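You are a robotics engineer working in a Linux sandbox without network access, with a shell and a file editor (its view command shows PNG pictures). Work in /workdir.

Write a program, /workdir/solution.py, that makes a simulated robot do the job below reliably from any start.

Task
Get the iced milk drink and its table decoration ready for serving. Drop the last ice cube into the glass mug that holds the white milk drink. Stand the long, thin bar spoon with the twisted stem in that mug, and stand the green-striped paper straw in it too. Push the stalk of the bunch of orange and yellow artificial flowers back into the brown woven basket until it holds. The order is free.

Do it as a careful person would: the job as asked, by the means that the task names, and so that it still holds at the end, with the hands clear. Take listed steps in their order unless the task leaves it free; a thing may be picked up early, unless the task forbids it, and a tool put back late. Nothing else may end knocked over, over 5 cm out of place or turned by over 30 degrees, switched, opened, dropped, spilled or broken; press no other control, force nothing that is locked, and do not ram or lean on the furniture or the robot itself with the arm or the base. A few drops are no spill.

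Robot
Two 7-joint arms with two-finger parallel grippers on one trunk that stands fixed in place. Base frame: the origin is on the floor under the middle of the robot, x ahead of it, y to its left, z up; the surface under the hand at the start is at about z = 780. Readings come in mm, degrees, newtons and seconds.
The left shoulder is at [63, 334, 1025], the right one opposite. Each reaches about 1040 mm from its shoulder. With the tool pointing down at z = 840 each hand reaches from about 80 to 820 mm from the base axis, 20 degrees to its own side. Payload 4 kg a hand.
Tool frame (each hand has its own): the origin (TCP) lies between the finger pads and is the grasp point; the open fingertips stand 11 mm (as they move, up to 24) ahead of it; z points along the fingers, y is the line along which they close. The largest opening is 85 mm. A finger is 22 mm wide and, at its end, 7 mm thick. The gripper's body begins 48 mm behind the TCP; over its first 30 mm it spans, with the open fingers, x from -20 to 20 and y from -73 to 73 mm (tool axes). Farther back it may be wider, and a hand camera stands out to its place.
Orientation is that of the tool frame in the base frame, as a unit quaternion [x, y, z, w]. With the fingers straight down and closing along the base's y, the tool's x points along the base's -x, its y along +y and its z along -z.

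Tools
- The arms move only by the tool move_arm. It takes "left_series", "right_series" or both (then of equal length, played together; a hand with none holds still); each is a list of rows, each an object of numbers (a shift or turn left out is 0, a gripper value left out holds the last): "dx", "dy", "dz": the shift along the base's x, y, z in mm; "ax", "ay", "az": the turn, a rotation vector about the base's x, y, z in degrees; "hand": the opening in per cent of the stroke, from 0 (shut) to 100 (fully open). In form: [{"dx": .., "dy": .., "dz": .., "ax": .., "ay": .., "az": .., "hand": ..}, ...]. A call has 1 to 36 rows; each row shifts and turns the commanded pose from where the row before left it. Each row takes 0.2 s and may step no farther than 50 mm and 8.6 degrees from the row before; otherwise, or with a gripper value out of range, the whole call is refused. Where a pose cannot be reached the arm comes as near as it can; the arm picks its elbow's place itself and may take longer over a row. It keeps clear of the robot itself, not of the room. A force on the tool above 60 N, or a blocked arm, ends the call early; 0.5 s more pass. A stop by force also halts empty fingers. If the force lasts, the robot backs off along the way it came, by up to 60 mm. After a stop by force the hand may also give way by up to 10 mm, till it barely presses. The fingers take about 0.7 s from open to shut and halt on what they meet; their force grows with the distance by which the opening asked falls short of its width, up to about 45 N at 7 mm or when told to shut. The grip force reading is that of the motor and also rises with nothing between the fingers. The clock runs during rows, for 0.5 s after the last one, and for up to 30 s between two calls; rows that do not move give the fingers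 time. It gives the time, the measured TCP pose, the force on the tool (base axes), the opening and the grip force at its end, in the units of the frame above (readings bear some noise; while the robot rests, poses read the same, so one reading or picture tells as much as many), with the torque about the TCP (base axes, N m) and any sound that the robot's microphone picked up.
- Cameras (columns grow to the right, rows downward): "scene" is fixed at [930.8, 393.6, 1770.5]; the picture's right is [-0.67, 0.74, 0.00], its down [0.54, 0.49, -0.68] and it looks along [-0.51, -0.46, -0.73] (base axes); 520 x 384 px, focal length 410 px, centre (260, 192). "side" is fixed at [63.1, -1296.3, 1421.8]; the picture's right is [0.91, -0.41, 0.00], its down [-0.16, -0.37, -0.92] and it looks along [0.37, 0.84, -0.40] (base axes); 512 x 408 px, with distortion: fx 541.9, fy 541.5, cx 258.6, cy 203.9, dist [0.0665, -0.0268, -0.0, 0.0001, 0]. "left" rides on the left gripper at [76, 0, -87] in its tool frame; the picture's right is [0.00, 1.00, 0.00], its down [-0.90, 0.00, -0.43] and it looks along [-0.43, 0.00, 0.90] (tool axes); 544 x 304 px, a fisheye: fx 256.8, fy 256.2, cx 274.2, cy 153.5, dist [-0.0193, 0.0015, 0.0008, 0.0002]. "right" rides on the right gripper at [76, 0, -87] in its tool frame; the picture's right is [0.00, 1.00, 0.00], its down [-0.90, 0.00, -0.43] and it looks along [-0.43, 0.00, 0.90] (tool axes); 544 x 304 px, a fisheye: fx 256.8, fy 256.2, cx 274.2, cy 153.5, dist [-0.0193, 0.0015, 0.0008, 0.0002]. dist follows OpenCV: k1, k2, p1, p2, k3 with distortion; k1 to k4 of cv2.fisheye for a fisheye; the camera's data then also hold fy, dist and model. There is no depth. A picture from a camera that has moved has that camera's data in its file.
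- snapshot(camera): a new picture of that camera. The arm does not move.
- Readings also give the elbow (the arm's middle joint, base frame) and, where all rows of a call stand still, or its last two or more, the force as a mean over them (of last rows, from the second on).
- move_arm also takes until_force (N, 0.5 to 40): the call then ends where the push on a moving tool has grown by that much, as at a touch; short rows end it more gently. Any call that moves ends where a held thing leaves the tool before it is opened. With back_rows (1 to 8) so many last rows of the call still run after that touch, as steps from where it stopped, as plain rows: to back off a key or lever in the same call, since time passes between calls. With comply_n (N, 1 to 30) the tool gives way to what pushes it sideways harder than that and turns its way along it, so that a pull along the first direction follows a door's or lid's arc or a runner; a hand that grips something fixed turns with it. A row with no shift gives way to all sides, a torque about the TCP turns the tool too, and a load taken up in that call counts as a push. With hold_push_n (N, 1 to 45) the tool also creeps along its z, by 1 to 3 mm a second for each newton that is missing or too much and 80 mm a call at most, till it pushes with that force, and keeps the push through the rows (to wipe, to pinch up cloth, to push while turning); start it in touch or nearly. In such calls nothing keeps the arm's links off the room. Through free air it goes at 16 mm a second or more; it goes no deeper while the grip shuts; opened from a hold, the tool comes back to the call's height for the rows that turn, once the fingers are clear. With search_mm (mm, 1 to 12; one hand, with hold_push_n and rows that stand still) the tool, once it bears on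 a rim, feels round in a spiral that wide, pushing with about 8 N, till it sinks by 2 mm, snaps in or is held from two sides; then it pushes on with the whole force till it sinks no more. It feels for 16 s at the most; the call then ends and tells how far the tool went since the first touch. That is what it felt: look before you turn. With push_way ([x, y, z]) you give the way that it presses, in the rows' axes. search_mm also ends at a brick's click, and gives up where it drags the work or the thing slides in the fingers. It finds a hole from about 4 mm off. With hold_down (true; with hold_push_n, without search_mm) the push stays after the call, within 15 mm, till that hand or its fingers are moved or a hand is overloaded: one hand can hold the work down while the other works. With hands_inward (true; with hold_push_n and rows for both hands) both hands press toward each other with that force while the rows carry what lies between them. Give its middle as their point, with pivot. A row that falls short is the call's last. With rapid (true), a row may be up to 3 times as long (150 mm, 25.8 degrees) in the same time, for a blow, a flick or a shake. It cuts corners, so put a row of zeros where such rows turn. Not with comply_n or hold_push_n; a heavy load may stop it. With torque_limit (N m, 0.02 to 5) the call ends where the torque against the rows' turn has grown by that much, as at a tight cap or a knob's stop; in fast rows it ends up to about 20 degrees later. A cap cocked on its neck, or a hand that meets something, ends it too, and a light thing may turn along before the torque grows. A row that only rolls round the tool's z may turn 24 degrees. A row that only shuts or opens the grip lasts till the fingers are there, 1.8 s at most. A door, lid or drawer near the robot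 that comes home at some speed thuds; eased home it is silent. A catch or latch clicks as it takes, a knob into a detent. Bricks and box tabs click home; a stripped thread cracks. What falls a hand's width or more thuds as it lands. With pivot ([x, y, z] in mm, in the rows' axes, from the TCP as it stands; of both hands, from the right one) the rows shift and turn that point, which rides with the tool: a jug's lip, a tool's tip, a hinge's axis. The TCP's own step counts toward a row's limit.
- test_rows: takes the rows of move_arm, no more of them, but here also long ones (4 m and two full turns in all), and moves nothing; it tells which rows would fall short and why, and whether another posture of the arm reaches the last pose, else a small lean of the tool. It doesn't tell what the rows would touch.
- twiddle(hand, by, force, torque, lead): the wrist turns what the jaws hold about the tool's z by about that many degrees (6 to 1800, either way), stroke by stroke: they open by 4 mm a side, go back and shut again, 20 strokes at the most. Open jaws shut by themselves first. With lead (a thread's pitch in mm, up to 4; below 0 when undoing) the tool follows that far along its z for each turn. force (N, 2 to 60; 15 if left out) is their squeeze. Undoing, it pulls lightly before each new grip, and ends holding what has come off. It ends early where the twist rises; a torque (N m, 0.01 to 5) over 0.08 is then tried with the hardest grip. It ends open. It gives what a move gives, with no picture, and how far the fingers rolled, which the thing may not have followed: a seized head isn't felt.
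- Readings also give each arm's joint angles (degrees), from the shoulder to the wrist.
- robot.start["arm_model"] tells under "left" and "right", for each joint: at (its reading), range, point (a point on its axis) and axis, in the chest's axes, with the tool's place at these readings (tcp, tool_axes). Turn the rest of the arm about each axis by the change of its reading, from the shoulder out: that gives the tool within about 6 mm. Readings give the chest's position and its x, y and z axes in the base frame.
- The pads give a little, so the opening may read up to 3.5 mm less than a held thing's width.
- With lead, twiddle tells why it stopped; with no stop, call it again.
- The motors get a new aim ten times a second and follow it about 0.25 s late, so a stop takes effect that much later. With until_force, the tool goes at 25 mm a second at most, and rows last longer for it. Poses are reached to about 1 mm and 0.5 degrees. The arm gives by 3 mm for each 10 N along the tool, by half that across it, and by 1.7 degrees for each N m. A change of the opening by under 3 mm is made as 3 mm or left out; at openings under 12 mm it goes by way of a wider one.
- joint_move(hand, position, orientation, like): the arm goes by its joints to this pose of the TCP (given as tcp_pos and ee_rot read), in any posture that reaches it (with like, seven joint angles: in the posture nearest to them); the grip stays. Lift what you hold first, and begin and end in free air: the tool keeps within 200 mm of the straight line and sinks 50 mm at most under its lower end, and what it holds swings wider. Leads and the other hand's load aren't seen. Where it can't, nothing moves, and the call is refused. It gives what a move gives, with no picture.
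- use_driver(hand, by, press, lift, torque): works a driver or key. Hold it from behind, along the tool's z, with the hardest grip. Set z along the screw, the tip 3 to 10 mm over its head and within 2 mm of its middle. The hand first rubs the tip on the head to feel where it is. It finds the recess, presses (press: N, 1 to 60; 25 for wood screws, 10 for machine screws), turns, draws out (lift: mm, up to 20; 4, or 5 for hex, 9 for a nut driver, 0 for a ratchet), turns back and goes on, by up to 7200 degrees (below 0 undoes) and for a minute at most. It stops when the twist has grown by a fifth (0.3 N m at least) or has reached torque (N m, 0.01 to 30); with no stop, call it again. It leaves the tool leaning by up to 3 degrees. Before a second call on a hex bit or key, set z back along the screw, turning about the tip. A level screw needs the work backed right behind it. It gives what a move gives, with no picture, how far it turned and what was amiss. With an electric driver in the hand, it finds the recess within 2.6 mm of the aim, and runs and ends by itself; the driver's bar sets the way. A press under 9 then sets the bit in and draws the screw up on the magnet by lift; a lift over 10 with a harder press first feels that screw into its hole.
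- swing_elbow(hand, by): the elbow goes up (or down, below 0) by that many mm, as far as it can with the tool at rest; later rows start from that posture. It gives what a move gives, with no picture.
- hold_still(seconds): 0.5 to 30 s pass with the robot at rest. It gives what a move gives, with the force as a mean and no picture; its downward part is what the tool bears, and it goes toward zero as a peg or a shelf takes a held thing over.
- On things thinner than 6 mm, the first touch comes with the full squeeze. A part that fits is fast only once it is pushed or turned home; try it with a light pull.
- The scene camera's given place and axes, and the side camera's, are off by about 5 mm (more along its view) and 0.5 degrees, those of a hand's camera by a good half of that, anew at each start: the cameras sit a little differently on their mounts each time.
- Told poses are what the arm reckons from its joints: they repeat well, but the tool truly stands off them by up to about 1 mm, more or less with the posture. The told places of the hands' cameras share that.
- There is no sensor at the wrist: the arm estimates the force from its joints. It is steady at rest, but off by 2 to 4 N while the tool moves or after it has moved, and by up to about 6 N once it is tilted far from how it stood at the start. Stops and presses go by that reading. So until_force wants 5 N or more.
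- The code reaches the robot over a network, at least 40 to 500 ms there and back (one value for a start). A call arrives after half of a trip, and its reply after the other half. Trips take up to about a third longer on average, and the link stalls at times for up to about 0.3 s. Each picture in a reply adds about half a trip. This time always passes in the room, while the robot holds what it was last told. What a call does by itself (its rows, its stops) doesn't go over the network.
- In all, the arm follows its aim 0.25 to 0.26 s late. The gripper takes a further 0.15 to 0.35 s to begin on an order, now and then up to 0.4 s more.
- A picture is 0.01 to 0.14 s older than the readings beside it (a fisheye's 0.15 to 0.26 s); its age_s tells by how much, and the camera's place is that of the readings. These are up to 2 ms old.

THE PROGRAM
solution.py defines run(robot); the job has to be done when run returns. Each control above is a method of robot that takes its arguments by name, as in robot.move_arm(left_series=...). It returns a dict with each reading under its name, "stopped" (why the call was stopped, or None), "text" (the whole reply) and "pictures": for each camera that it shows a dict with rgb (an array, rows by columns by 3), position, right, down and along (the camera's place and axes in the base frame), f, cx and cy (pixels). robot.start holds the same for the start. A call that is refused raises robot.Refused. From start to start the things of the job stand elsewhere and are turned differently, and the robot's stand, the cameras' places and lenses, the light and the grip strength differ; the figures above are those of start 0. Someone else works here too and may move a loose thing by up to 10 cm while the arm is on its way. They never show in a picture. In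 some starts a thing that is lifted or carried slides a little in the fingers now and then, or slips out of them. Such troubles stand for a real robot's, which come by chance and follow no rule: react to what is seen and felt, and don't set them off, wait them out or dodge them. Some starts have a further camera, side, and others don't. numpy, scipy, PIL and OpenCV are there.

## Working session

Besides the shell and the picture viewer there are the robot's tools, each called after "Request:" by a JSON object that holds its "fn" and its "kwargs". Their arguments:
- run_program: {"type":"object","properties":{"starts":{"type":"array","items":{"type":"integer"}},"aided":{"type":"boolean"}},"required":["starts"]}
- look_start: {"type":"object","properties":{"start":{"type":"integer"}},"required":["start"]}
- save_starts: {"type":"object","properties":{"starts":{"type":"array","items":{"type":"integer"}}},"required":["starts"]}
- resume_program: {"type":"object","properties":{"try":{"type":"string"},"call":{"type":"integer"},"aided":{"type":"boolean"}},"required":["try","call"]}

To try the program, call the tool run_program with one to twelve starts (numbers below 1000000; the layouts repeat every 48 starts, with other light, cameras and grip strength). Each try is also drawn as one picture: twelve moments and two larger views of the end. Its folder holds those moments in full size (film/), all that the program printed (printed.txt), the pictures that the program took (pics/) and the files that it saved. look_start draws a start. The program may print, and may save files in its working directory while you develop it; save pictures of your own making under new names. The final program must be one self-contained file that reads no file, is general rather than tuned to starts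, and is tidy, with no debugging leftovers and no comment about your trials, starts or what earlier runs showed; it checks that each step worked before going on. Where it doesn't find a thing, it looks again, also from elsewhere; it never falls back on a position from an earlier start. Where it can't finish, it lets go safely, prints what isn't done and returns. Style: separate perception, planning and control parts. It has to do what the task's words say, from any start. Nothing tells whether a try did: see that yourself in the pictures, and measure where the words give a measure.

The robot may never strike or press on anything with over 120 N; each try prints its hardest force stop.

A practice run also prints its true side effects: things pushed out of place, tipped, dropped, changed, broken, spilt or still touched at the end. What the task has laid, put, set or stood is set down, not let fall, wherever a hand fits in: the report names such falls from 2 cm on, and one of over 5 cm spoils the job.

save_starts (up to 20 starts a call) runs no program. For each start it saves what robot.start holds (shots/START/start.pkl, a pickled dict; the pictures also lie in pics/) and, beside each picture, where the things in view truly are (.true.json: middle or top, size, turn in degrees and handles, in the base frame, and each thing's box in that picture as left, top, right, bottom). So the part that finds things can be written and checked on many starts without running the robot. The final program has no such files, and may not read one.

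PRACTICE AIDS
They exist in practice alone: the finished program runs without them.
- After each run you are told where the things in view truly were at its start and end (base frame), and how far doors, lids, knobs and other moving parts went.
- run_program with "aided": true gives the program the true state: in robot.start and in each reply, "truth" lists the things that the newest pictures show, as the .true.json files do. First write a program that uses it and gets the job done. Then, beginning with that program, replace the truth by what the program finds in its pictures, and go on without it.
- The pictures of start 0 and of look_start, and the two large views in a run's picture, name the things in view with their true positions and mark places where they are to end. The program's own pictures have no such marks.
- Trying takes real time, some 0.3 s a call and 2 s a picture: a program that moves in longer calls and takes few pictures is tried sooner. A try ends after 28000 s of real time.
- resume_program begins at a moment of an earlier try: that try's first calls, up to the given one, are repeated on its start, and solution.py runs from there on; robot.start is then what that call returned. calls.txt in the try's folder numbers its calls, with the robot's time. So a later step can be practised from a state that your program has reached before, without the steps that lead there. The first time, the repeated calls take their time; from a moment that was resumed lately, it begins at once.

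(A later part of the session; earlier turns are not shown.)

```bash
cd /workdir; cat src/b_z.py dev/devtools.py dev/ed.py dev/brief.sh dev/feet.py dev/strawgrip.py; ls runs | tail -30
```

```text
# The bunch: the origin is the stalk's tip, z runs along the stalk; its parts are balls (x, y, z, radius)

BUNCH_PARTS = {
    "orange": [(55, -26, 106, 9), (70, -33, 107, 8), (73, -17, 105, 10), (57, -12, 105, 10), (48, 7, 99, 7),
               (83, 14, 80, 5), (91, 20, 90, 4), (72, 20, 84, 8), (85, 26, 87, 5), (74, 30, 87, 7), (39, 19, 101, 7),
               (15, 18, 94, 13), (34, 64, 89, 7), (25, 58, 100, 8), (23, 72, 80, 8), (11, 68, 89, 9),
               (-11, 56, 94, 14), (-10, 46, 115, 7), (-25, 55, 95, 13), (-26, 47, 111, 9), (-57, 29, 116, 8),
               (-64, 12, 103, 13)],
    "yellow": [(17.4, -8.5, 139.3, 11), (-58, -11, 105, 9), (-21, -43, 111, 4), (42, -14, 115, 8.5), (38, 3, 109, 7),
               (27, 3, 134, 7), (38, 13, 118, 9), (30, 17, 133, 6), (15, 11, 133, 10), (-40, 37, 128, 9)],
    "leaf": [(-25, -8, 91, 15), (-47, -16, 93, 11), (-11, -35, 102, 13), (-10, -48, 104, 9), (5, -26, 97, 16),
             (22, -28, 95, 11), (6, 1, 77, 19), (77, 15, 97, 4), (63, 16, 92, 7), (37, 20, 86, 14), (12, 49, 97, 9),
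             (9, 37, 94, 10), (-14, 37, 100, 12), (-27, 40, 87, 18), (-21, 19, 84, 17), (-46, 9, 107, 10),
             (-50, 9, 93, 19)] + [(0, 0, z, STALK_RADIUS) for z in np.arange(4, STALK_LENGTH + 4, 6.5)]}
BUNCH = np.vstack(list(BUNCH_PARTS.values()))
BLOOMS = BUNCH[BUNCH[:, 2] > STALK_LENGTH + 10]
BUNCH_MIDDLE = np.array([5.0, 12.0, 100.0])
CROWN, CROWN_ROW = np.array(BUNCH_PARTS["yellow"][0][:3]), -30.0


class Flowers:
    """The orange, yellow and green of one view around a place, to be compared with the balls of the bunch."""

    COLOURS = np.repeat(np.float32([[0.75, 0.1, 0], [0, 0.8, 0.15], [0, 0, 0.9]]),
                        [len(balls) for balls in BUNCH_PARTS.values()], 0)

    def __init__(self, view, place, pitch):
        self.eye, self.pitch = view.eye.p, pitch
        distance = norm(place - self.eye)
        step, half = view.focal[0] * pitch / max(distance, 120), view.focal[0] * math.asin(min(1, 135 / distance))
        low, high = np.clip(view.project(place) + [[-half], [half]], 0, view.rgb.shape[1::-1])
        self.rays = view.rays(Sheet(low, high, step).xy).astype(np.float32)
        self.seen, self.colours = view.sample(self.eye + self.rays, blur(view.flowers, step / 3))

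    def painted(self, pose):
        centres = (pose.to_room(BUNCH[:, :3]) - self.eye).astype(np.float32)
        order = np.argsort(norm(centres))
        ahead = np.maximum(self.rays @ centres[order].T, 0)
        aside = np.sqrt(np.maximum((centres[order] ** 2).sum(1) - ahead ** 2, 0))
        passing = np.clip(0.5 + (aside - np.float32(BUNCH[order, 3])) / (1.3 * self.pitch), 0, 1).cumprod(-1)
        return -np.diff(passing, prepend=np.float32(1)) @ self.COLOURS[order]

    def misfit(self, pose, smear):
        return blur((self.painted(pose) - self.colours) * self.seen[..., None], 0.1 + smear / self.pitch).ravel()

    def overlap(self, pose):
        painted, colours = (image * self.seen[..., None] for image in (self.painted(pose), self.colours))
        return np.array([2 * (painted * colours).sum(), (painted ** 2 + colours ** 2).sum() + 10])


def match_bunch(sights, guess, spread, smear):
    """Gauss-Newton fit of the bunch near a guess; gives the overlap (up to 1) and the pose."""
    def misfit(x):
        pose = varied(guess, x[None] @ spread)[0]
        return np.concatenate([sight.misfit(pose, smear) * (1 + smear / 4) for sight in sights] + [x])

    x, nudges = np.zeros(len(spread)), 0.7 / norm(spread)
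    for _ in range(8):
        here = misfit(x)
        slopes = np.column_stack([misfit(x + nudge) - here for nudge in np.diag(nudges)]) / nudges
        x = x - 1.3 * np.linalg.solve(slopes.T @ slopes, slopes.T @ here)
    pose = varied(guess, x[None] @ spread)[0]
    shared, total = sum(sight.overlap(pose) for sight in sights)
    return shared / total, pose


def sights_of(views, pose, pitch, count=3):
    """What the views show of the bunch that have most of it, and from nearest by."""
    middle = pose.to_room(BUNCH_MIDDLE)
    views = sorted(views, key=lambda view: view.sample(middle + ring(60))[0].mean() ** 2 / norm(middle - view.eye.p))
    return [Flowers(view, middle, pitch) for view in views[-count:]]


def bunch_spread(pose, views):
    """The changes by which the bunch varies: on the table's level where it rests on its tip, else in every way.
    One view alone does not tell how high it is, nor where its tip is when it stands."""
    unsure = 4 if len(views) > 1 else 0.02
    if stands(pose):
        return np.diag([unsure, unsure, unsure, 4, 4, 4])
    if pose.p[2] > TABLE + 15:
        return np.vstack([np.diag([15, 15, unsure, 0, 0, 0])[:3], *(hinge(pose, 80, axis, 8) for axis in np.eye(3))])
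    return np.vstack([np.diag([15, 15, 1, 0, 0, 0])[:3], hinge(pose, 80, UP, 10), hinge(pose, 0, pose.z, 8),
                      hinge(pose, 0, unit(np.cross(pose.z, UP)), 2)])


def follow_bunch(views, pose, least, spread=bunch_spread):
    """The bunch near a pose, if the views bear it out."""
    for pitch, smear in ((6, 9), (3, 0)):
        score, pose = match_bunch(sights_of(views, pose, pitch), pose, spread(pose, views), smear)
    best_fit.fits = [(score, pose)]  # DEV
    return pose if score >= least else None


def resting_bunch(middle, azimuth, roll, rise=None):
    """The bunch on the table, its stalk rising so much to the blooms; if not given, it rests on the stalk's tip."""
    if rise is None:
        rise = np.degrees(np.arctan2(BLOOMS[:, 3] - BLOOMS[:, :3] @ heading(roll) - STALK_RADIUS, BLOOMS[:, 2])).max()
    R = frame(heading(azimuth, rise), UP) @ turn(UP, -roll)
    return Pose(at_height(middle - R @ BUNCH_MIDDLE, TABLE + (BUNCH[:, 3] - BUNCH[:, :3] @ R[2]).max() - 1), R)


def standing_bunch(middle, yaw):
    """The pose in which the bunch stands in the basket."""
    return Pose(at_height(middle - turn(UP, yaw) @ BUNCH_MIDDLE, FOAM_LEVEL - 36), turn(UP, yaw))


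def find_bunch(views, around, expected):
    """The bunch is a heap of orange, yellow and green. It lies on the table, with its stalk down or up, or stands
    in the basket."""
    found = expected and follow_bunch(views, expected, 0.72)
    if found:
        return found
    rough = [Cue(name, [np.vstack([ring(20, 0, 6), ring(45, 0, 10)])], None, 0.3) for name in ("bloom", "leaf")]
    angles, fits = range(0, 360, 30), []
    starts = [[resting_bunch(spot, azimuth, roll, rise) for azimuth in angles for roll in angles for rise in rises]
              for spot in likely_spots(views, rough, TABLE + 60, around, 2) for rises in ([None], [-5, -35, -65])]
    starts += [[standing_bunch(spot, yaw) for yaw in angles]
               for spot in likely_spots(views, rough, FOAM_LEVEL + 65, around, 1) if len(views) > 1]
    for guesses in starts:
        sights = sights_of(views, guesses[0], 9)
        guesses.sort(key=lambda pose: sum((sight.misfit(pose, 12) ** 2).sum() for sight in sights))
        fits += [match_bunch(sights, pose, bunch_spread(pose, views), 9) for pose in guesses[:6]]
    find_bunch.fits = sorted(fits, key=lambda fit: -fit[0])  # DEV
    _, pose = max(fits, key=lambda fit: fit[0], default=(0, None))
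    return pose and follow_bunch(views, pose, 0.7)


def bunch_in_hand(view, held):
    """How the bunch sits in the hand that holds its stalk: it may swing and twist between the pads."""
    def spread(pose, _):
        return np.array([hinge(pose, STALK_HOLD, axis, 6) for axis in (view.tool.R[:, 1], pose.z)])

    found = follow_bunch([view], view.tool * held, 0.6, spread)
    return found and view.tool.inverse() * found


FINDERS = {"mug": find_mug, "basket": find_basket, "ice": find_ice, "bunch": find_bunch,
           "spoon": partial(find_stick, "spoon"), "straw": partial(find_stick, "straw")}


def middle_of(name, pose):
    return pose.to_room(BUNCH_MIDDLE if name == "bunch" else [0, 0, STICK_LENGTH.get(name, 0) / 2])


def stands(pose):
    """Whether a stick or the bunch is about upright."""
    return pose.z[2] > 0.75


import pickle, time, os
LOG=[]; TRACE=open('trace.txt','w') if not os.getcwd().endswith('workdir') else open('/dev/null','w')
def trace(*a):
    if a and isinstance(a[-1],dict) and 'clock' in a[-1]:
        r=a[-1]; h=a[1]
        extra=[l for l in r['text'].split('\n') if not l.startswith(('left_','right_','chest','clock','left joints','right joints'))]
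        print(f"[{r['clock']:.1f}]",*[x for x in a[:-1] if x not in ('',{})],'p',r[h+'_tcp_pos'],'q',[round(x) for x in r[h+'_joint angles']],'F',r[h+'_wrist_force'],'w',r[h+'_width'],r[h+'_grip_force'],*extra,file=TRACE)
    else: print('   ',*a,file=TRACE)
    TRACE.flush()
def truth(r):
    T={}
    for x in r.get('truth',[]):
        if 'centre' in x: T[x['name']]=x
        else: T[x['name']+'_top']=x
    return T
def record(bot,view,reply,hand,tag):
    view.truth=truth(reply); bot.last=view; trace('view',len(LOG),hand,tag)
    LOG.append(dict(tag=tag,hand=hand,picture=reply['pictures'][hand],tool=(view.tool.p,view.tool.R),opening=view.opening,truth=view.truth,mount=bot.mounting[hand].error.copy(),
       reading={k:v for k,v in bot.reading.items() if k not in ('text','truth','pictures')}))
def save_log(): pickle.dump(LOG,open('log.pkl','wb'))
def variant():
    n=int(open('/workdir/tmp/variant').read()); open('/workdir/tmp/variant','w').write(str(n+1)); return n
NAMES={'ice':'ice cube','mug':'glass mug_top','basket':'woven flower basket','bunch':'artificial flower bunch','straw':'paper straw','spoon':'bar spoon','bowl':'glass ice bowl'}
FC=np.array([11.2,10.8,75.])
def flower_near(t,guess):
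    """pose of the bunch that agrees with centre, yaw, tilt, nearest to the guess"""
    def pose(x): return Rotation.from_rotvec(x).as_matrix()@guess.R
    def res(x):
        R=pose(x); ax=R@turn(UP,102.5)[:,0]
        return np.r_[(azimuth_of(ax)-t['yaw']+180)%360-180,angle_between(R[:,2],UP)-t['tilt'],np.degrees(x)*.2]
    R=pose(optimize.least_squares(res,np.zeros(3)+1e-4).x)
    return Pose(np.array(t['centre'])-R@FC,R)
def flower_rest(t):
    c=np.array(t['centre']); best=None
    for up in np.arange(-180,180,1.):
        a=heading(0,90-t['tilt']); u0=unit(UP-a*(UP@a)); u=turn(a,-up)@u0; F=np.column_stack([u,np.cross(a,u),a])
        x=turn(a,102.5)@u; y=np.cross(a,x); ext=(133*abs(x[2])+173*abs(y[2])+150*a[2])/2
        e=abs(784+(F@FC)[2]-c[2])+0.3*abs(ext-(t['foot_top_z'][1]-c[2]))+(0 if -70<up<15 else .7)
        if best is None or e<best[0]: best=(e,up,turn(UP,t['yaw']-azimuth_of(x))@F)
    return Pose(c-best[2]@FC,best[2])
def true_pose(name,T,near=None):
    t=T.get(NAMES[name])
    if t is None: return None
    if name=='mug': return Pose(at_height(t['top'],MUG_RIM))
    c=np.array(t['centre'],float)
    if name=='basket': return Pose(at_height(c,FOAM_LEVEL))
    if name=='bowl': return Pose(at_height(c,BOWL_RIM))
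    if name=='ice':
        y=t['yaw']
        if near is not None: y0=azimuth_of(near.R[:,0]); y=y0+(y-y0+45)%90-45
        return Pose(c,turn(UP,y))
    if name=='bunch':
        if c[2]>875 and near is not None: return flower_near(t,near)
        return flower_rest(t)
    d=-heading(t['yaw'])
    if name=='straw' and near is not None and d@near.z<0: d=-d
    return Pose(at_height(c,783)-d*STICK_LENGTH[name]/2,frame(d,UP))
def true_find(name,views,near):
    for v in views[::-1]:
        p=true_pose(name,v.truth,near)
        if p is not None: return p
    if name=='mug' and near is not None: print('mug not in truth'); return near
def judged(name,views,found):
    fits=getattr(best_fit,'fits',[]); s=' '.join('%.2f'%f[0] for f in fits[:6]); e=''
    t=next((v.truth[NAMES[name]] for v in views[::-1] if NAMES[name] in getattr(v,'truth',{})),None)
    if t is not None:
        c=np.array(t['top'] if name=='mug' else t['centre'],float)
        if found: e=(found.to_room(FC) if name=='bunch' else middle_of(name,found))-c; e='err '+str(np.round(e[:2] if name in('mug','basket') else e,1))+(' BIG' if norm(e[:2])>7 else '')
        else: e='true '+str(c)
    trace('FOUND' if found else 'NOTFOUND',name,found and np.round(middle_of(name,found)),e,'scores',s)
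    if LOG: LOG[-1].setdefault('found',[]).append((name,len(views),found and (found.p,found.R)))
def sub(f,a,b):
    f='/workdir/src/'+f if '/' not in f else f
    s=open(f).read(); assert s.count(a)==1,(f,a,s.count(a)); open(f,'w').write(s.replace(a,b))
def cut(f,a,b,new):
    f='/workdir/src/'+f if '/' not in f else f
    s=open(f).read(); i=s.index(a); j=s.index(b,i) if b else len(s); open(f,'w').write(s[:i]+new+s[j:])
#!/bin/bash
# brief.sh RUNPREFIX : one block a start
for d in /workdir/runs/$1*; do echo "== $(basename $d)"; grep -E "TROUBLE|NOTFOUND|BIG|short|pressed|left the tool" $d/trace.txt | sed -E 's/ q \[[^]]*\]//; s/ F \[.*(heard: thud)? ?stopped.*left the tool.*/ SLIP/; s/^ +//; s/short (-?[0-9.]+).*/sh\1/; s/pressed to (\S+) (\S+).*/pr\1\2/; s/scores (\S+).*/\1/' | cut -c1-100 | tr '\n' ';' | cut -c1-${2:-700}; echo; done
"""feet.py GLOB: the sticks' feet at release and at the end, in the axes of the spoon's lean"""
exec(open('/workdir/dev/load.py').read())
def line(t,n,m):
    c=np.array(t['centre'])-m; lo,hi=t['foot_top_z']; e=math.degrees(math.asin(min(1,(hi-lo-(2 if n=='straw' else 9))/STICK_LENGTH[n])))
    az=t['yaw'] if abs(t['yaw']-90)<90 else t['yaw']+180
    return c-heading(az,e)*STICK_LENGTH[n]/2,az,e,lo-790
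for d in sorted(glob.glob('/workdir/runs/'+sys.argv[1])):
    if not os.path.exists(d+'/log.pkl'): continue
    L=pickle.load(open(d+'/log.pkl','rb')); T={}; S={}
    for e in L:
        T.update(e['truth'])
        if e['tag'] in('bottom straw','bottom spoon'): S[e['tag']]=dict(T)
    if 'bottom straw' not in S or NAMES['spoon'] not in T: continue
    m=at_height(T[NAMES['mug']]['top'],791); _,a0,_,zs=line(T[NAMES['spoon']],'spoon',m); R=turn(UP,-a0); s=d[14:]
    if 'bottom spoon' in S: s+=' spoon z %d>%d'%(line(S['bottom spoon'][NAMES['spoon']],'spoon',m)[3],zs)
    for t in(S['bottom straw'],T):
        f,az,e,z=line(t[NAMES['straw']],'straw',m); s+=' | foot %s z%3d az%4d lean %d'%(np.round((R@f)[:2]).astype(int),z,az-a0,90-e)
    print(s,'| ice',np.round(R@(np.array(T[NAMES['ice']]['centre'])-m)).astype(int))
import sys,re,glob
for d in sorted(glob.glob('/workdir/runs/'+sys.argv[1])):
    T=open(d+'/trace.txt').read().split('\n'); on=0; s=''
    for l in T:
        if re.search(r'view \d+ \w+ at straw',l): on=1; n=0; s+=' <'; hand=l.split()[2]; seq=[]; aft=[]
        elif on and 'shut straw' in l: on=2; s+=f'{len(seq)} tries: '+' '.join(seq[-4:])+' |'
        elif on and ('TROUBLE' in l or 'bottom straw' in l):
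            if on==1: s+=f'{len(seq)} tries FAILED'
            else: s+=' '+' '.join(aft[:1])+' .. min %.1f'%min([float(a.split('/')[1]) for a in aft if float(a.split('/')[0])<9])+' .. '+[a for a in aft if float(a.split('/')[0])<9][-1]
            on=0; s+='>'
        elif on and (' '+hand+' ') in l and (m:=re.search(r' w ([\d.]+) ([\d.]+)',l)):
            if on==1 and float(m[1])<9: seq.append(m[1]+'/'+m[2])
            if on==2: aft.append(m[1]+'/'+m[2])
    print(d[14:],s)
053_start104
053_start105
053_start113
053_start114
053_start115
053_start116
053_start117
053_start118
053_start120
053_start131
054_start104
054_start112
054_start115
054_start116
054_start119
054_start121
054_start122
054_start123
055_start124
055_start125
055_start126
055_start127
055_start128
055_start129
055_start130
055_start132
055_start133
055_start134
055_start135
055_start136
```

```bash
cd /workdir; python3 dev/strawgrip.py '05[45]*'; python3 dev/feet.py '05[345]*'; cat dev/strawseq.py; cat runs/055_start129/printed.txt
```

```text
054_start104  <8 tries: 6.1/0.0 6.1/0.2 6.4/0.0 5.1/5.3 | 5.1/5.4 .. min 4.6 .. 5.1/4.9>
054_start112  <10 tries: 6.0/0.0 6.0/0.1 6.5/0.0 5.2/3.9 | 5.2/3.3 .. min 3.3 .. 5.2/3.7>
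054_start115  <3 tries: 5.9/0.1 6.3/0.0 5.6/4.3 | 5.2/3.5 .. min 3.5 .. 5.2/3.8>
054_start116  <2 tries: 6.0/0.0 5.3/7.1 | 5.3/8.0 .. min 6.8 .. 5.3/7.4>
054_start119  <6 tries: 6.0/0.4 6.0/0.0 6.5/0.1 5.3/4.3 | 5.3/4.7 .. min 3.8 .. 5.3/5.2>
054_start121  <11 tries: 6.0/0.0 6.0/0.1 6.0/0.0 5.2/4.8 | 5.2/4.8 .. min 4.4 .. 5.2/4.7>
054_start122  <20 tries: 6.0/0.0 6.0/0.2 6.0/0.1 5.2/6.3 | 5.2/5.9 .. min 5.6 .. 5.2/5.9>
054_start123  <1 tries: 6.0/4.2 | 6.0/4.6 .. min 3.9 .. 5.6/4.0>
055_start124  <14 tries: 5.9/0.1 5.9/0.0 6.2/0.5 5.1/5.0 | 5.1/4.9 .. min 4.6 .. 5.1/4.9>
055_start125  <6 tries: 6.1/0.0 6.1/0.1 6.5/0.0 5.3/4.5 | 5.3/4.6 .. min 3.9 .. 5.3/4.3>
055_start126  <7 tries: 5.9/0.2 5.9/0.1 6.3/0.0 5.5/3.5 | 5.2/3.9 .. min 2.7 .. 5.2/2.9>
055_start127  <7 tries: 5.9/0.0 5.9/0.1 6.4/0.0 5.6/3.5 | 5.6/3.1 .. min 2.7 .. 5.6/3.1>
055_start128  <24 tries: 5.7/0.8 5.7/0.1 5.7/0.6 5.3/5.4 | 5.3/6.1 .. min 5.6 .. 5.3/6.7>
055_start129  <3 tries: 6.1/0.0 5.7/0.3 5.2/7.9 | 5.7/0.5 .. min 0.5 .. 5.7/0.5> <4 tries: 5.7/2.6 5.7/0.0 5.7/0.1 5.2/6.0 | 5.2/6.4 .. min 5.8 .. 5.2/5.9>
055_start130  <24 tries FAILED> <8 tries: 5.7/0.0 5.7/0.1 6.0/0.4 5.1/7.9 | 5.1/7.4 .. min 6.8 .. 5.1/7.5>
055_start132  <11 tries: 6.1/0.0 6.1/0.1 6.4/0.1 5.1/3.5 | 5.1/4.1 .. min 3.1 .. 5.1/3.3>
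055_start133  <13 tries: 6.0/0.3 6.0/0.1 6.5/0.1 5.2/4.6 | 5.2/4.6 .. min 4.3 .. 5.2/4.7>
055_start134  <9 tries: 6.0/0.0 6.0/0.0 6.4/0.0 5.2/4.5 | 5.2/4.3 .. min 4.1 .. 5.2/4.1>
055_start135  <2 tries: 6.4/0.1 5.2/4.4 | 5.2/4.6 .. min 3.6 .. 5.2/4.2>
055_start136  <11 tries: 5.9/0.1 5.9/0.0 6.5/0.0 5.2/3.8 | 5.2/3.7 .. min 3.2 .. 5.2/4.1>
053_start104 spoon z 1>-2 | foot [-14 -21] z  5 az   1 lean 16 | foot [-25 -19] z  1 az  10 lean 26 | ice [12 17 44]
053_start105 spoon z -1>-2 | foot [-13 -19] z  5 az   0 lean 16 | foot [-32  -8] z 29 az  -1 lean 36 | ice [14 20 43]
053_start113 spoon z 2>-2 | foot [-15 -23] z  3 az   1 lean 17 | foot [-24 -18] z  1 az  22 lean 25 | ice [19  9 44]
053_start114 spoon z 0>-3 | foot [-13  21] z  4 az  -2 lean 16 | foot [-26  15] z  1 az  -2 lean 26 | ice [16 10 44]
053_start115 spoon z 1>-2 | foot [-14 -20] z  5 az   0 lean 17 | foot [-25 -16] z  1 az   8 lean 27 | ice [14 15 44]
053_start116 spoon z 3>-2 | foot [-13 -21] z  4 az   0 lean 17 | foot [-24 -19] z  1 az  10 lean 26 | ice [10 16 44]
053_start117 spoon z -1>-2 | foot [-14  16] z  5 az   0 lean 17 | foot [-26  16] z  1 az  -4 lean 26 | ice [18  6 44]
053_start118 spoon z 2>-2 | foot [-16 -20] z  3 az   4 lean 17 | foot [-23 -19] z  1 az  12 lean 26 | ice [14 15 44]
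053_start120 spoon z 2>-2 | foot [-17 -20] z  5 az   2 lean 17 | foot [-22 -19] z  0 az  11 lean 26 | ice [14 15 44]
053_start131 spoon z -1>-2 | foot [-12 -22] z  4 az   1 lean 16 | foot [-23 -17] z  0 az  10 lean 26 | ice [10 18 44]
054_start104 spoon z -1>-2 | foot [-12 -21] z  5 az  -1 lean 16 | foot [-23 -19] z  0 az  10 lean 26 | ice [16 13 44]
054_start112 spoon z 1>-2 | foot [-14 -18] z  4 az  -1 lean 16 | foot [-23 -18] z  0 az   9 lean 26 | ice [19  4 44]
054_start115 spoon z 1>-2 | foot [-13 -20] z  4 az   0 lean 16 | foot [-21 -19] z  0 az  12 lean 25 | ice [14 14 44]
054_start116 spoon z 4>-2 | foot [-15 -18] z  6 az  -1 lean 18 | foot [-25 -18] z  1 az   8 lean 27 | ice [19  6 44]
054_start119 spoon z 2>-2 | foot [-15  20] z  4 az   4 lean 17 | foot [-23  19] z  1 az -13 lean 26 | ice [20 -6 44]
054_start121 spoon z -1>-2 | foot [-11 -20] z  3 az  -1 lean 15 | foot [-21 -20] z  0 az  17 lean 24 | ice [13 16 44]
054_start122 spoon z 1>-2 | foot [-14 -21] z  3 az   0 lean 17 | foot [-21 -21] z  1 az  14 lean 26 | ice [14 13 44]
054_start123 spoon z -1>-2 | foot [-14 -21] z  4 az   1 lean 16 | foot [-24 -19] z  1 az  10 lean 26 | ice [18 -5 44]
055_start124 spoon z -1>-2 | foot [-13 -18] z  3 az   0 lean 16 | foot [-25 -17] z  1 az   9 lean 27 | ice [18  5 44]
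055_start125 spoon z 1>-2 | foot [-12  20] z  4 az   1 lean 15 | foot [-33   3] z 34 az   1 lean 38 | ice [24  5 42]
055_start126 spoon z 1>-2 | foot [-13 -24] z  3 az  -1 lean 16 | foot [-19 -23] z  1 az  26 lean 24 | ice [11 11 44]
055_start127 spoon z -1>-3 | foot [-13 -24] z  3 az   0 lean 16 | foot [-19 -23] z  0 az  18 lean 24 | ice [12 15 44]
055_start128 spoon z 0>-2 | foot [-18 -18] z  2 az  -1 lean 18 | foot [-24 -16] z  0 az   1 lean 25 | ice [18  6 44]
055_start129 spoon z -1>-2 | foot [-16  25] z  3 az  -1 lean 17 | foot [-17  25] z  0 az -17 lean 23 | ice [16  5 44]
055_start130 spoon z -1>-3 | foot [-16  17] z  1 az   2 lean 16 | foot [-25  16] z  1 az   1 lean 26 | ice [15 11 44]
055_start132 spoon z 0>-2 | foot [ -9 -19] z 13 az   2 lean 14 | foot [-22 -20] z  1 az   9 lean 26 | ice [18 -9 44]
055_start133 spoon z 1>-2 | foot [-12 -22] z  5 az  -1 lean 16 | foot [-20 -23] z  1 az  15 lean 25 | ice [19  2 44]
055_start134 spoon z 1>-2 | foot [-14 -20] z  2 az   0 lean 16 | foot [-21 -22] z  1 az  16 lean 26 | ice [ 9 16 44]
055_start135 spoon z 8>-3 | foot [-13  22] z  5 az   1 lean 16 | foot [-26  20] z 26 az -10 lean 33 | ice [-24   4  47]
055_start136 spoon z 0>-2 | foot [-13  23] z  5 az  -1 lean 16 | foot [-18  22] z  0 az -15 lean 24 | ice [17  6 44]
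"""strawseq.py RUN..: the straw on its way into the mug"""
exec(open('/workdir/dev/load.py').read())
ims=[]
for r in sys.argv[1:]:
    V=views_of('/workdir/runs/'+r); M=None; print(r)
    k0=next(v.k for v in V if v.tag=='watch straw')
    for v in V:
        M=v.truth.get(NAMES['mug'],M)
        if v.k<k0: continue
        m=at_height(M['top'],791); s=''
        for n in('straw','spoon'):
            t=v.truth.get(NAMES[n])
            if t:
                c=np.array(t['centre'])-m; az=t['yaw'] if abs(t['yaw']-90)<90 else t['yaw']+180
                s+=f" {n} c{c} t{t['tilt']} az{az:.0f} foot{np.round(c-heading(az,t['tilt'])*STICK_LENGTH[n]/2)}"
        t=v.truth.get(NAMES['ice']); print(' ',v.k,v.tag[:8],s,'ice',t and np.array(t['centre'])-m)
        if v.tag.split()[0] in('mouth','bottom','released','inspect'):
            c=v.project(m+UP*95).astype(int); x=np.clip(c[0]-80,0,544-160); y=np.clip(c[1]-80,0,304-160)
            ims.append(v.rgb[y:y+160,x:x+160])
show(ims,6,1.6)
straw: the straw has slipped out of the right hand
The drink and its decoration are ready.
```

```bash
cd /workdir; python3 dev/strawseq.py 053_start105 055_start125 055_start135; grep -A14 "bottom straw" runs/055_start125/trace.txt | cut -c1-220
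```

```text
053_start105
  59 watch st  straw c[ 14.  27. 263.] t74 az93 foot[ 15.  -0. 168.] spoon c[ -1.  40. 126.] t61 az92 foot[  1. -30.  -1.] ice [-24.   3.  43.]
  60 mouth st  straw c[ 18.  18. 159.] t75 az92 foot[19. -7. 64.] spoon c[ -1.  40. 126.] t61 az92 foot[  1. -30.  -1.] ice [-24.   3.  43.]
  61 bottom s  straw c[18. 15. 99.] t75 az92 foot[ 19. -10.   4.] spoon c[ -1.  40. 126.] t61 az92 foot[  1. -30.  -1.] ice [-24.   2.  43.]
  62 released  straw c[  8.  27. 108.] t58 az91 foot[  9. -25.  24.] spoon c[ -1.  40. 126.] t61 az92 foot[  1. -30.  -1.] ice [-24.   2.  43.]
  63 left str  straw c[  8.  27. 108.] t58 az91 foot[  9. -25.  24.] spoon c[ -1.  40. 126.] t61 az92 foot[  1. -30.  -1.] ice [-24.   5.  43.]
  64 inspect  straw c[  8.  27. 108.] t57 az91 foot[  9. -27.  25.] spoon c[ -1.  40. 126.] t61 az92 foot[  1. -30.  -1.] ice [-18.  14.  43.]
  65 inspect  straw c[  8.  27. 108.] t57 az91 foot[  9. -27.  25.] spoon c[ -1.  40. 126.] t61 az92 foot[  1. -30.  -1.] ice [-20.  13.  43.]
055_start125
  51 watch st  straw c[-20.  19. 264.] t74 az100 foot[-15.  -8. 169.] spoon c[ -5.  40. 125.] t61 az98 foot[  5. -30.  -2.] ice [-6. 23. 42.]
  52 mouth st  straw c[-21.  13. 158.] t76 az99 foot[-17. -11.  62.] spoon c[ -5.  40. 125.] t61 az98 foot[  5. -30.  -2.] ice [-3. 24. 43.]
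  53 bottom s  straw c[-22.  11.  99.] t76 az99 foot[-18. -13.   3.] spoon c[ -5.  40. 125.] t61 az98 foot[  5. -30.  -2.] ice [-4. 24. 43.]
  54 released  straw c[ -8.  28. 111.] t55 az99 foot[  1. -28.  30.] spoon c[ -5.  40. 125.] t61 az98 foot[  5. -30.  -2.] ice [-3. 24. 42.]
  55 left str  straw c[ -8.  28. 111.] t55 az99 foot[  1. -28.  30.] spoon c[ -5.  40. 125.] t61 az98 foot[  5. -30.  -2.] ice [-4. 24. 43.]
  56 inspect  straw c[ -8.  28. 111.] t55 az99 foot[  1. -28.  30.] spoon c[ -5.  40. 125.] t61 az98 foot[  5. -30.  -2.] ice [-12.  20.  43.]
  57 inspect  straw c[ -8.  28. 111.] t55 az99 foot[  1. -28.  30.] spoon c[ -5.  40. 125.] t61 az98 foot[  5. -30.  -2.] ice [-8. 23. 42.]
055_start135
  51 watch st  straw c[-18.  26. 265.] t74 az90 foot[-18.  -1. 170.] spoon c[  3.  40. 126.] t62 az89 foot[  2. -28.  -2.] ice [ -4. -24.  47.]
  52 watch st  straw c[-18.  23. 265.] t76 az91 foot[-18.  -1. 169.] spoon c[  3.  40. 126.] t62 az89 foot[  2. -28.  -2.] ice [ -4. -24.  47.]
  53 mouth st  straw c[-22.  18. 159.] t74 az90 foot[-22.  -9.  64.] spoon c[  3.  40. 126.] t62 az89 foot[  2. -28.  -2.] ice [ -4. -24.  47.]
  54 bottom s  straw c[-22.  15. 100.] t74 az90 foot[-22. -12.   5.] spoon c[  3.  40. 126.] t62 az89 foot[  2. -28.  -2.] ice [ -4. -24.  47.]
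  55 released  straw c[-10.  28. 108.] t64 az78 foot[-19. -14.  19.] spoon c[  3.  40. 126.] t62 az89 foot[  2. -28.  -2.] ice [ -4. -24.  47.]
  56 left str  straw c[-10.  28. 108.] t64 az79 foot[-18. -14.  19.] spoon c[  3.  40. 126.] t62 az89 foot[  2. -28.  -2.] ice [ -4. -24.  47.]
  57 inspect  straw c[-10.  28. 108.] t64 az79 foot[-18. -14.  19.] spoon c[  3.  40. 126.] t62 az89 foot[  2. -28.  -2.] ice [ -4. -24.  47.]
  58 inspect  straw c[-10.  28. 108.] t64 az79 foot[-18. -14.  19.] spoon c[  3.  40. 126.] t62 az89 foot[  2. -28.  -2.] ice [ -4. -24.  47.]
    view 53 left bottom straw
[521.4] rows right 1 p [342.0, 51.6, 958.9] q [-22, 57, -55, 125, 100, -32, -18] F [1.6, -0.2, 0.4] w 39.9 0.1
    view 54 left released straw
[524.6] rows right 5 p [354.3, -18.9, 980.7] q [-32, 49, -50, 125, 115, -44, -30] F [1.0, 0.8, -0.1] w 39.9 0.2
[527.4] rows right 10 p [354.0, -19.2, 1119.6] q [-39, 28, -57, 117, 117, -61, -54] F [-0.8, -0.4, 0.6] w 39.9 0.0
    view 55 left left straw
    ranked right 4 [(3, 31), (3, 31), (3, 31), (3, 31)]
[530.9] hop right p [526.3, -71.9, 1128.2] q [-41, 24, -52, 113, 102, -43, -55] F [-0.9, 0.7, 0.6] w 39.9 0.1
[532.9] hop right p [649.9, -201.0, 1143.5] q [-45, 21, -50, 109, 88, -23, -55] F [-1.8, 1.2, -0.2] w 39.9 0.0
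[534.9] hop right p [694.7, -361.9, 1155.8] q [-52, 19, -52, 105, 71, -2, -52] F [-1.7, 1.3, 0.9] w 39.9 0.1
[536.8] hop right p [661.3, -506.5, 1156.5] q [-54, 15, -47, 101, 59, 16, -56] F [-1.4, 1.6, -0.4] w 39.9 0.1
[538.8] hop right p [576.9, -596.2, 1145.0] q [-58, 12, -45, 98, 45, 35, -57] F [-1.7, 1.0, -0.7] w 39.9 0.0
[540.7] hop right p [477.7, -617.0, 1130.9] q [-61, 8, -42, 94, 30, 54, -57] F [-0.8, 0.5, -0.9] w 39.9 0.1
[543.6] hop right p [329.6, -500.1, 1149.7] q [-67, 2, -35, 86, 1, 92, -58] F [0.9, -0.6, 0.0] w 39.9 0.0
[544.5] rows left 1 p [484.2, 132.8, 1109.2] q [-27, 47, -61, 65, -10, 93, 28] F [0.7, -0.3, 0.9] w 85.1 0.1
```

```bash
cd /workdir; grep -B12 -A10 "shut straw" runs/055_start129/trace.txt | head -30 | sed -E 's/ q \[[^]]*\]//' | cut -c1-200; python3 - <<'E'
import pickle,glob
for d in sorted(glob.glob('runs/05[345]*')):
    L=pickle.load(open(d+'/log.pkl','rb'))
    s=d[5:]
    for e in L:
        if e['tag'] in('shut straw','up straw'):
            h=e['hand']; s+=f" {e['tag'][:2]} {e['reading'][h+'_width']}/{e['reading'][h+'_grip_force']}"
    print(s)
E
```

```text
[424.4] rows right 1 p [566.9, -137.6, 1004.6] F [1.6, -2.1, -0.1] w 27.9 0.1
[430.8] rows right 15 {'until_force': 12} p [566.9, -137.8, 858.5] F [1.2, 1.0, -1.4] w 27.9 0.0
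    view 47 right near straw
    FOUND straw [ 586. -208.  783.] err [ 2.4 -4.   0. ] scores 0.53 0.53 0.15 0.14 0.07 0.07
[433.5] rows right 1 p [567.7, -140.9, 858.9] F [0.7, 0.8, -2.0] w 27.9 0.1
[436.3] rows right 11 {'until_force': 12} p [567.7, -141.5, 804.4] F [0.4, -1.0, 1.3] w 27.9 0.1
    view 48 right at straw
[438.7] rows right 1 p [568.0, -141.1, 804.9] F [1.2, 0.0, 3.3] w 6.1 0.0
[439.7] rows right 1 p [568.6, -140.8, 804.8] F [2.0, 0.7, 2.7] w 13.7 0.0
[440.9] rows right 1 p [568.0, -140.9, 805.0] F [1.7, -0.5, 2.9] w 5.7 0.3
[442.1] rows right 1 p [567.3, -140.9, 804.8] F [0.8, -0.2, 3.9] w 13.7 0.0
[443.1] rows right 1 p [567.6, -140.9, 804.8] F [2.9, -0.8, 3.4] w 5.2 7.9
    view 49 right shut straw
[448.3] rows right 17 p [567.4, -141.2, 1004.5] F [2.9, -0.3, -0.1] w 5.7 0.5
    view 50 right up straw
    TROUBLE the straw has slipped out of the right hand
[451.8] rows right 1 p [567.4, -141.3, 1004.5] F [2.9, -0.4, -0.5] w 27.9 0.0 heard: thud
[453.5] rows right 1 p [567.4, -141.3, 1004.5] F [2.9, -0.3, -0.2] w 84.8 0.1
    ranked right 96 [(14, 3), (14, 3), (26, 6), (49, 12)]
[455.2] hop right p [592.1, -173.4, 1058.5] F [1.0, -1.3, -0.8] w 84.8 0.0
    view 51 right inspect
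    ranked right 84 [(25, 12), (13, 14), (13, 14), (36, 14)]
[459.2] hop right p [582.3, -221.9, 1041.2] F [2.0, -0.6, 0.8] w 84.8 0.1
--
    view 54 right near straw
    FOUND straw [ 586. -206.  783.] err [ 2.5 -2.4  0. ] scores 0.53 0.53 0.15 0.14 0.07 0.07
[482.0] rows right 1 p [568.6, -139.2, 859.0] F [1.1, 0.6, -0.6] w 28.3 0.1
[484.8] rows right 11 {'until_force': 12} p [568.3, -139.6, 804.4] F [1.3, -1.6, 2.7] w 28.3 0.1
    view 55 right at straw
[487.4] rows right 1 p [568.3, -139.4, 804.9] F [2.7, -0.8, 0.6] w 5.7 2.6
053_start104 sh 5.1/5.2 up 5.1/5.2
053_start105 sh 5.3/4.0 up 5.3/4.0
053_start113 sh 5.2/7.2 up 5.2/7.4
053_start114 sh 5.2/4.9 up 5.2/5.1
053_start115 sh 5.6/4.1 up 5.2/3.2
053_start116 sh 5.3/8.0 up 5.3/7.8
053_start117 sh 5.6/3.5 up 5.6/2.9
053_start118 sh 5.3/6.6 up 5.3/6.8
053_start120 sh 5.3/4.2 up 5.3/4.4
053_start131 sh 5.5/4.1 up 5.5/4.3
054_start104 sh 5.1/4.7 up 5.1/5.5
054_start112 sh 5.2/4.3 up 5.2/3.3
054_start115 sh 5.2/4.6 up 5.2/3.7
054_start116 sh 5.3/7.3 up 5.3/7.0
054_start119 sh 5.3/5.1 up 5.3/4.2
054_start121 sh 5.2/4.6 up 5.2/4.5
054_start122 sh 5.2/6.3 up 5.2/5.8
054_start123 sh 6.0/3.9 up 6.0/4.1
055_start124 sh 5.1/4.7 up 5.1/5.0
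055_start125 sh 5.3/4.0 up 5.3/4.6
055_start126 sh 5.5/3.6 up 5.2/3.8
055_start127 sh 5.6/3.1 up 5.6/3.5
055_start128 sh 5.3/5.6 up 5.3/6.0
055_start129 sh 5.7/0.1 up 5.7/0.0 sh 5.2/6.1 up 5.2/6.1
055_start130 sh 5.1/7.5 up 5.1/7.5
055_start132 sh 5.1/3.6 up 5.1/3.1
055_start133 sh 5.2/4.8 up 5.2/4.7
055_start134 sh 5.2/4.5 up 5.2/4.4
055_start135 sh 5.2/4.0 up 5.2/4.0
055_start136 sh 5.2/3.8 up 5.2/3.6
```

```bash
cd /workdir; for d in runs/05[2345]*; do echo -n "$(basename $d) "; grep -E "FOUND spoon" $d/trace.txt | head -3 | sed -E 's/^ +//; s/spoon (\[[^]]*\]|None)//; s/FOUND/F/; s/ +/ /g' | sed -E 's/scores (\S+ \S+ \S+ \S+).*/\1/' | tr '\n' '|' | cut -c1-190; echo; done
```

```text
052_start106 F err [ 1.1 -0.5 -1. ] 0.58 0.43 0.26 0.23|F err [ 1.7 -1.2 -1. ] 0.58 0.58 0.24 0.21|F err [ 1.9 -1.8 -1. ] 0.58 0.58 0.21 0.19|

052_start107 F err [ 1.8 1.8 -1. ] 0.33 0.28 0.27 0.27|F err [ 2.6 2.4 -1. ] 0.47 0.47 0.26 0.20|F err [ 2.3 0.9 -1. ] 0.43 0.43 0.15 0.15|

053_start104 F err [-0.3 -0.2 -1. ] 0.42 0.33 0.28 0.23|F err [ 1.5 0.4 -1. ] 0.50 0.50 0.27 0.27|F err [ 0.4 0.2 -1. ] 0.55 0.55 0.23 0.21|

053_start105 F err [-0.7 0.7 -1. ] 0.56 0.42 0.24 0.23|F err [ 0.2 -1. -1. ] 0.51 0.51 0.24 0.24|F err [ 0.3 -1.7 -1. ] 0.57 0.57 0.24 0.21|

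053_start113 F err [ 1.2 0.1 -1. ] 0.47 0.35 0.28 0.26|F err [ 2.7 -2.7 -1. ] 0.42 0.42 0.22 0.17|F err [ 1.6 -2.5 -1. ] 0.46 0.46 0.20 0.19|

053_start114 F err [ 1. 0.7 -1. ] 0.47 0.39 0.25 0.24|F err [ 0.5 1.6 -1. ] 0.54 0.54 0.27 0.24|F err [ 0.7 0.8 -1. ] 0.55 0.55 0.32 0.27|

053_start115 F err [ 0.1 2.1 -1. ] 0.52 0.39 0.27 0.25|F err [ 0.7 1.7 -1. ] 0.49 0.49 0.21 0.18|F err [ 0.6 1.6 -1. ] 0.56 0.56 0.19 0.18|

053_start116 F err [ 0.8 -1.4 -1. ] 0.36 0.29 0.24 0.23|F err [ 1. 0.1 -1. ] 0.50 0.50 0.25 0.25|F err [ 0.8 1.4 -1. ] 0.51 0.51 0.24 0.22|

053_start117 NOTF true [391. -90. 784.] 0.27 0.26 0.25 0.24|NOTF true [391. -90. 784.] 0.22 0.19 0.18 0.18|NOTF true [391. -90. 784.] 0.27 0.23 0.22 0.21|

053_start118 F err [ 1.9 0.5 -1. ] 0.55 0.39 0.31 0.27|F err [ 3.8 2.4 -1. ] 0.46 0.46 0.26 0.25|F err [ 2.8 2.2 -1. ] 0.50 0.50 0.22 0.22|

053_start120 F err [ 0.6 0.2 -1. ] 0.52 0.39 0.34 0.29|F err [-0.3 1.8 -1. ] 0.33 0.33 0.23 0.19|F err [ 0.1 2.3 -1. ] 0.45 0.45 0.18 0.17|

053_start131 F err [ 0.5 0.2 -1. ] 0.50 0.34 0.29 0.28|F err [ 1.1 -3.3 -1. ] 0.48 0.48 0.23 0.22|NOTF true [ 456. -242. 784.] 0.25 0.20 0.18 0.17|

054_start104 F err [-1.9 -1.5 -1. ] 0.43 0.33 0.26 0.22|F err [ 1. -0.1 -1. ] 0.54 0.54 0.26 0.25|F err [ 1. 0.9 -1. ] 0.57 0.57 0.24 0.22|

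054_start112 F err [-2.1 -1.7 -1. ] 0.41 0.34 0.27 0.25|F err [-1. -2.5 -1. ] 0.53 0.53 0.24 0.22|F err [ 0. -1.6 -1. ] 0.59 0.59 0.18 0.17|

054_start115 F err [ 0.2 1. -1. ] 0.53 0.39 0.28 0.26|F err [ 1. 3.1 -1. ] 0.50 0.49 0.21 0.20|F err [ 0.6 0.3 -1. ] 0.58 0.58 0.20 0.19|

054_start116 F err [ 0.2 2.8 -1. ] 0.35 0.29 0.24 0.24|F err [ 0.5 -3.3 -1. ] 0.38 0.36 0.24 0.22|F err [ 0.5 1.8 -1. ] 0.44 0.44 0.21 0.18|

054_start119 F err [ 1.1 -1. -1. ] 0.59 0.39 0.26 0.25|F err [ 0.6 0.7 -1. ] 0.59 0.59 0.29 0.28|F err [-0.1 0. -1. ] 0.56 0.56 0.26 0.25|

054_start121 F err [ 0.6 1.4 -1. ] 0.39 0.31 0.24 0.23|F err [ 2.6 -0.3 -1. ] 0.29 0.29 0.19 0.19|F err [ 0.8 0.4 -1. ] 0.27 0.27 0.25 0.19|

054_start122 F err [-0.6 0.3 -1. ] 0.35 0.27 0.27 0.24|F err [-1.7 0.6 -1. ] 0.51 0.50 0.25 0.25|F err [-2.9 -0.6 -1. ] 0.50 0.49 0.23 0.21|

054_start123 F err [-0.3 0. -1. ] 0.43 0.34 0.27 0.26|F err [ 0.2 1.2 -1. ] 0.33 0.29 0.20 0.20|F err [-1.2 9.2 -1. ] BIG 0.39 0.38 0.20 0.17|

055_start124 F err [ 0. 0.4 -1. ] 0.60 0.45 0.27 0.25|F err [ 0.4 2. -1. ] 0.46 0.46 0.26 0.24|F err [ 0.6 1.1 -1. ] 0.53 0.53 0.29 0.28|

055_start125 F err [ 0.5 2.3 -1. ] 0.39 0.28 0.27 0.26|F err [ 1.1 4.2 -1. ] 0.43 0.43 0.24 0.24|F err [ 1.2 2.1 -1. ] 0.51 0.51 0.23 0.22|

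055_start126 F err [-2.1 -1.9 -1. ] 0.47 0.32 0.27 0.25|F err [-0.4 -1.9 -1. ] 0.51 0.51 0.21 0.20|F err [-0.3 -1.7 -1. ] 0.50 0.50 0.23 0.21|

055_start127 NOTF true [ 407. -123. 782.] 0.30 0.25 0.24 0.23|NOTF true [ 407. -123. 782.] 0.19 0.17 0.17 0.16|NOTF true [ 407. -123. 782.] 0.24 0.23 0.22 0.22|

055_start128 F err [-0.1 3.3 -1. ] 0.45 0.41 0.25 0.23|F err [ 1.3 1.2 -1. ] 0.56 0.56 0.27 0.26|F err [ 1.1 0.7 -1. ] 0.53 0.53 0.22 0.21|

055_start129 F err [ 0.5 -0.3 -1. ] 0.49 0.37 0.25 0.24|F err [ 0.9 -1.7 -1. ] 0.49 0.49 0.25 0.25|F err [ 0.5 -1.5 -1. ] 0.46 0.46 0.29 0.19|

055_start130 F err [ 0.5 -0.1 -1. ] 0.42 0.34 0.32 0.28|F err [ 1.1 -8.5 -1. ] BIG 0.38 0.38 0.20 0.18|F err [ 1.4 0.7 -1. ] 0.35 0.34 0.17 0.15|

055_start132 F err [ 2.2 -0.5 -1. ] 0.60 0.41 0.26 0.24|F err [ 3.6 -1.6 -1. ] 0.58 0.58 0.19 0.18|NOTF true [ 395. -428. 784.] 0.17 0.17 0.17 0.16|

055_start133 F err [-1.8 -1.9 -1. ] 0.57 0.42 0.29 0.24|F err [-0.6 -1.3 -1. ] 0.56 0.56 0.21 0.21|F err [ 0.2 -2.3 -1. ] 0.60 0.60 0.29 0.20|

055_start134 F err [ 0.9 -1.3 -1. ] 0.54 0.40 0.26 0.25|F err [-0.1 -4.1 -1. ] 0.52 0.52 0.25 0.23|F err [-0. -2. -1.] 0.55 0.55 0.22 0.20|

055_start135 F err [ 0.8 0.7 -1. ] 0.48 0.39 0.23 0.22|F err [ 5.7 10.6 -1. ] BIG 0.34 0.33 0.25 0.24|F err [ 6. 12.4 -1. ] BIG 0.42 0.42 0.23 0.20|

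055_start136 NOTF true [ 308. -250. 784.] 0.27 0.27 0.27 0.22|NOTF true [ 308. -250. 784.] 0.29 0.27 0.22 0.20|F err [ 0.9 -4.5 -1. ] 0.33 0.26 0.24 0.23|
```

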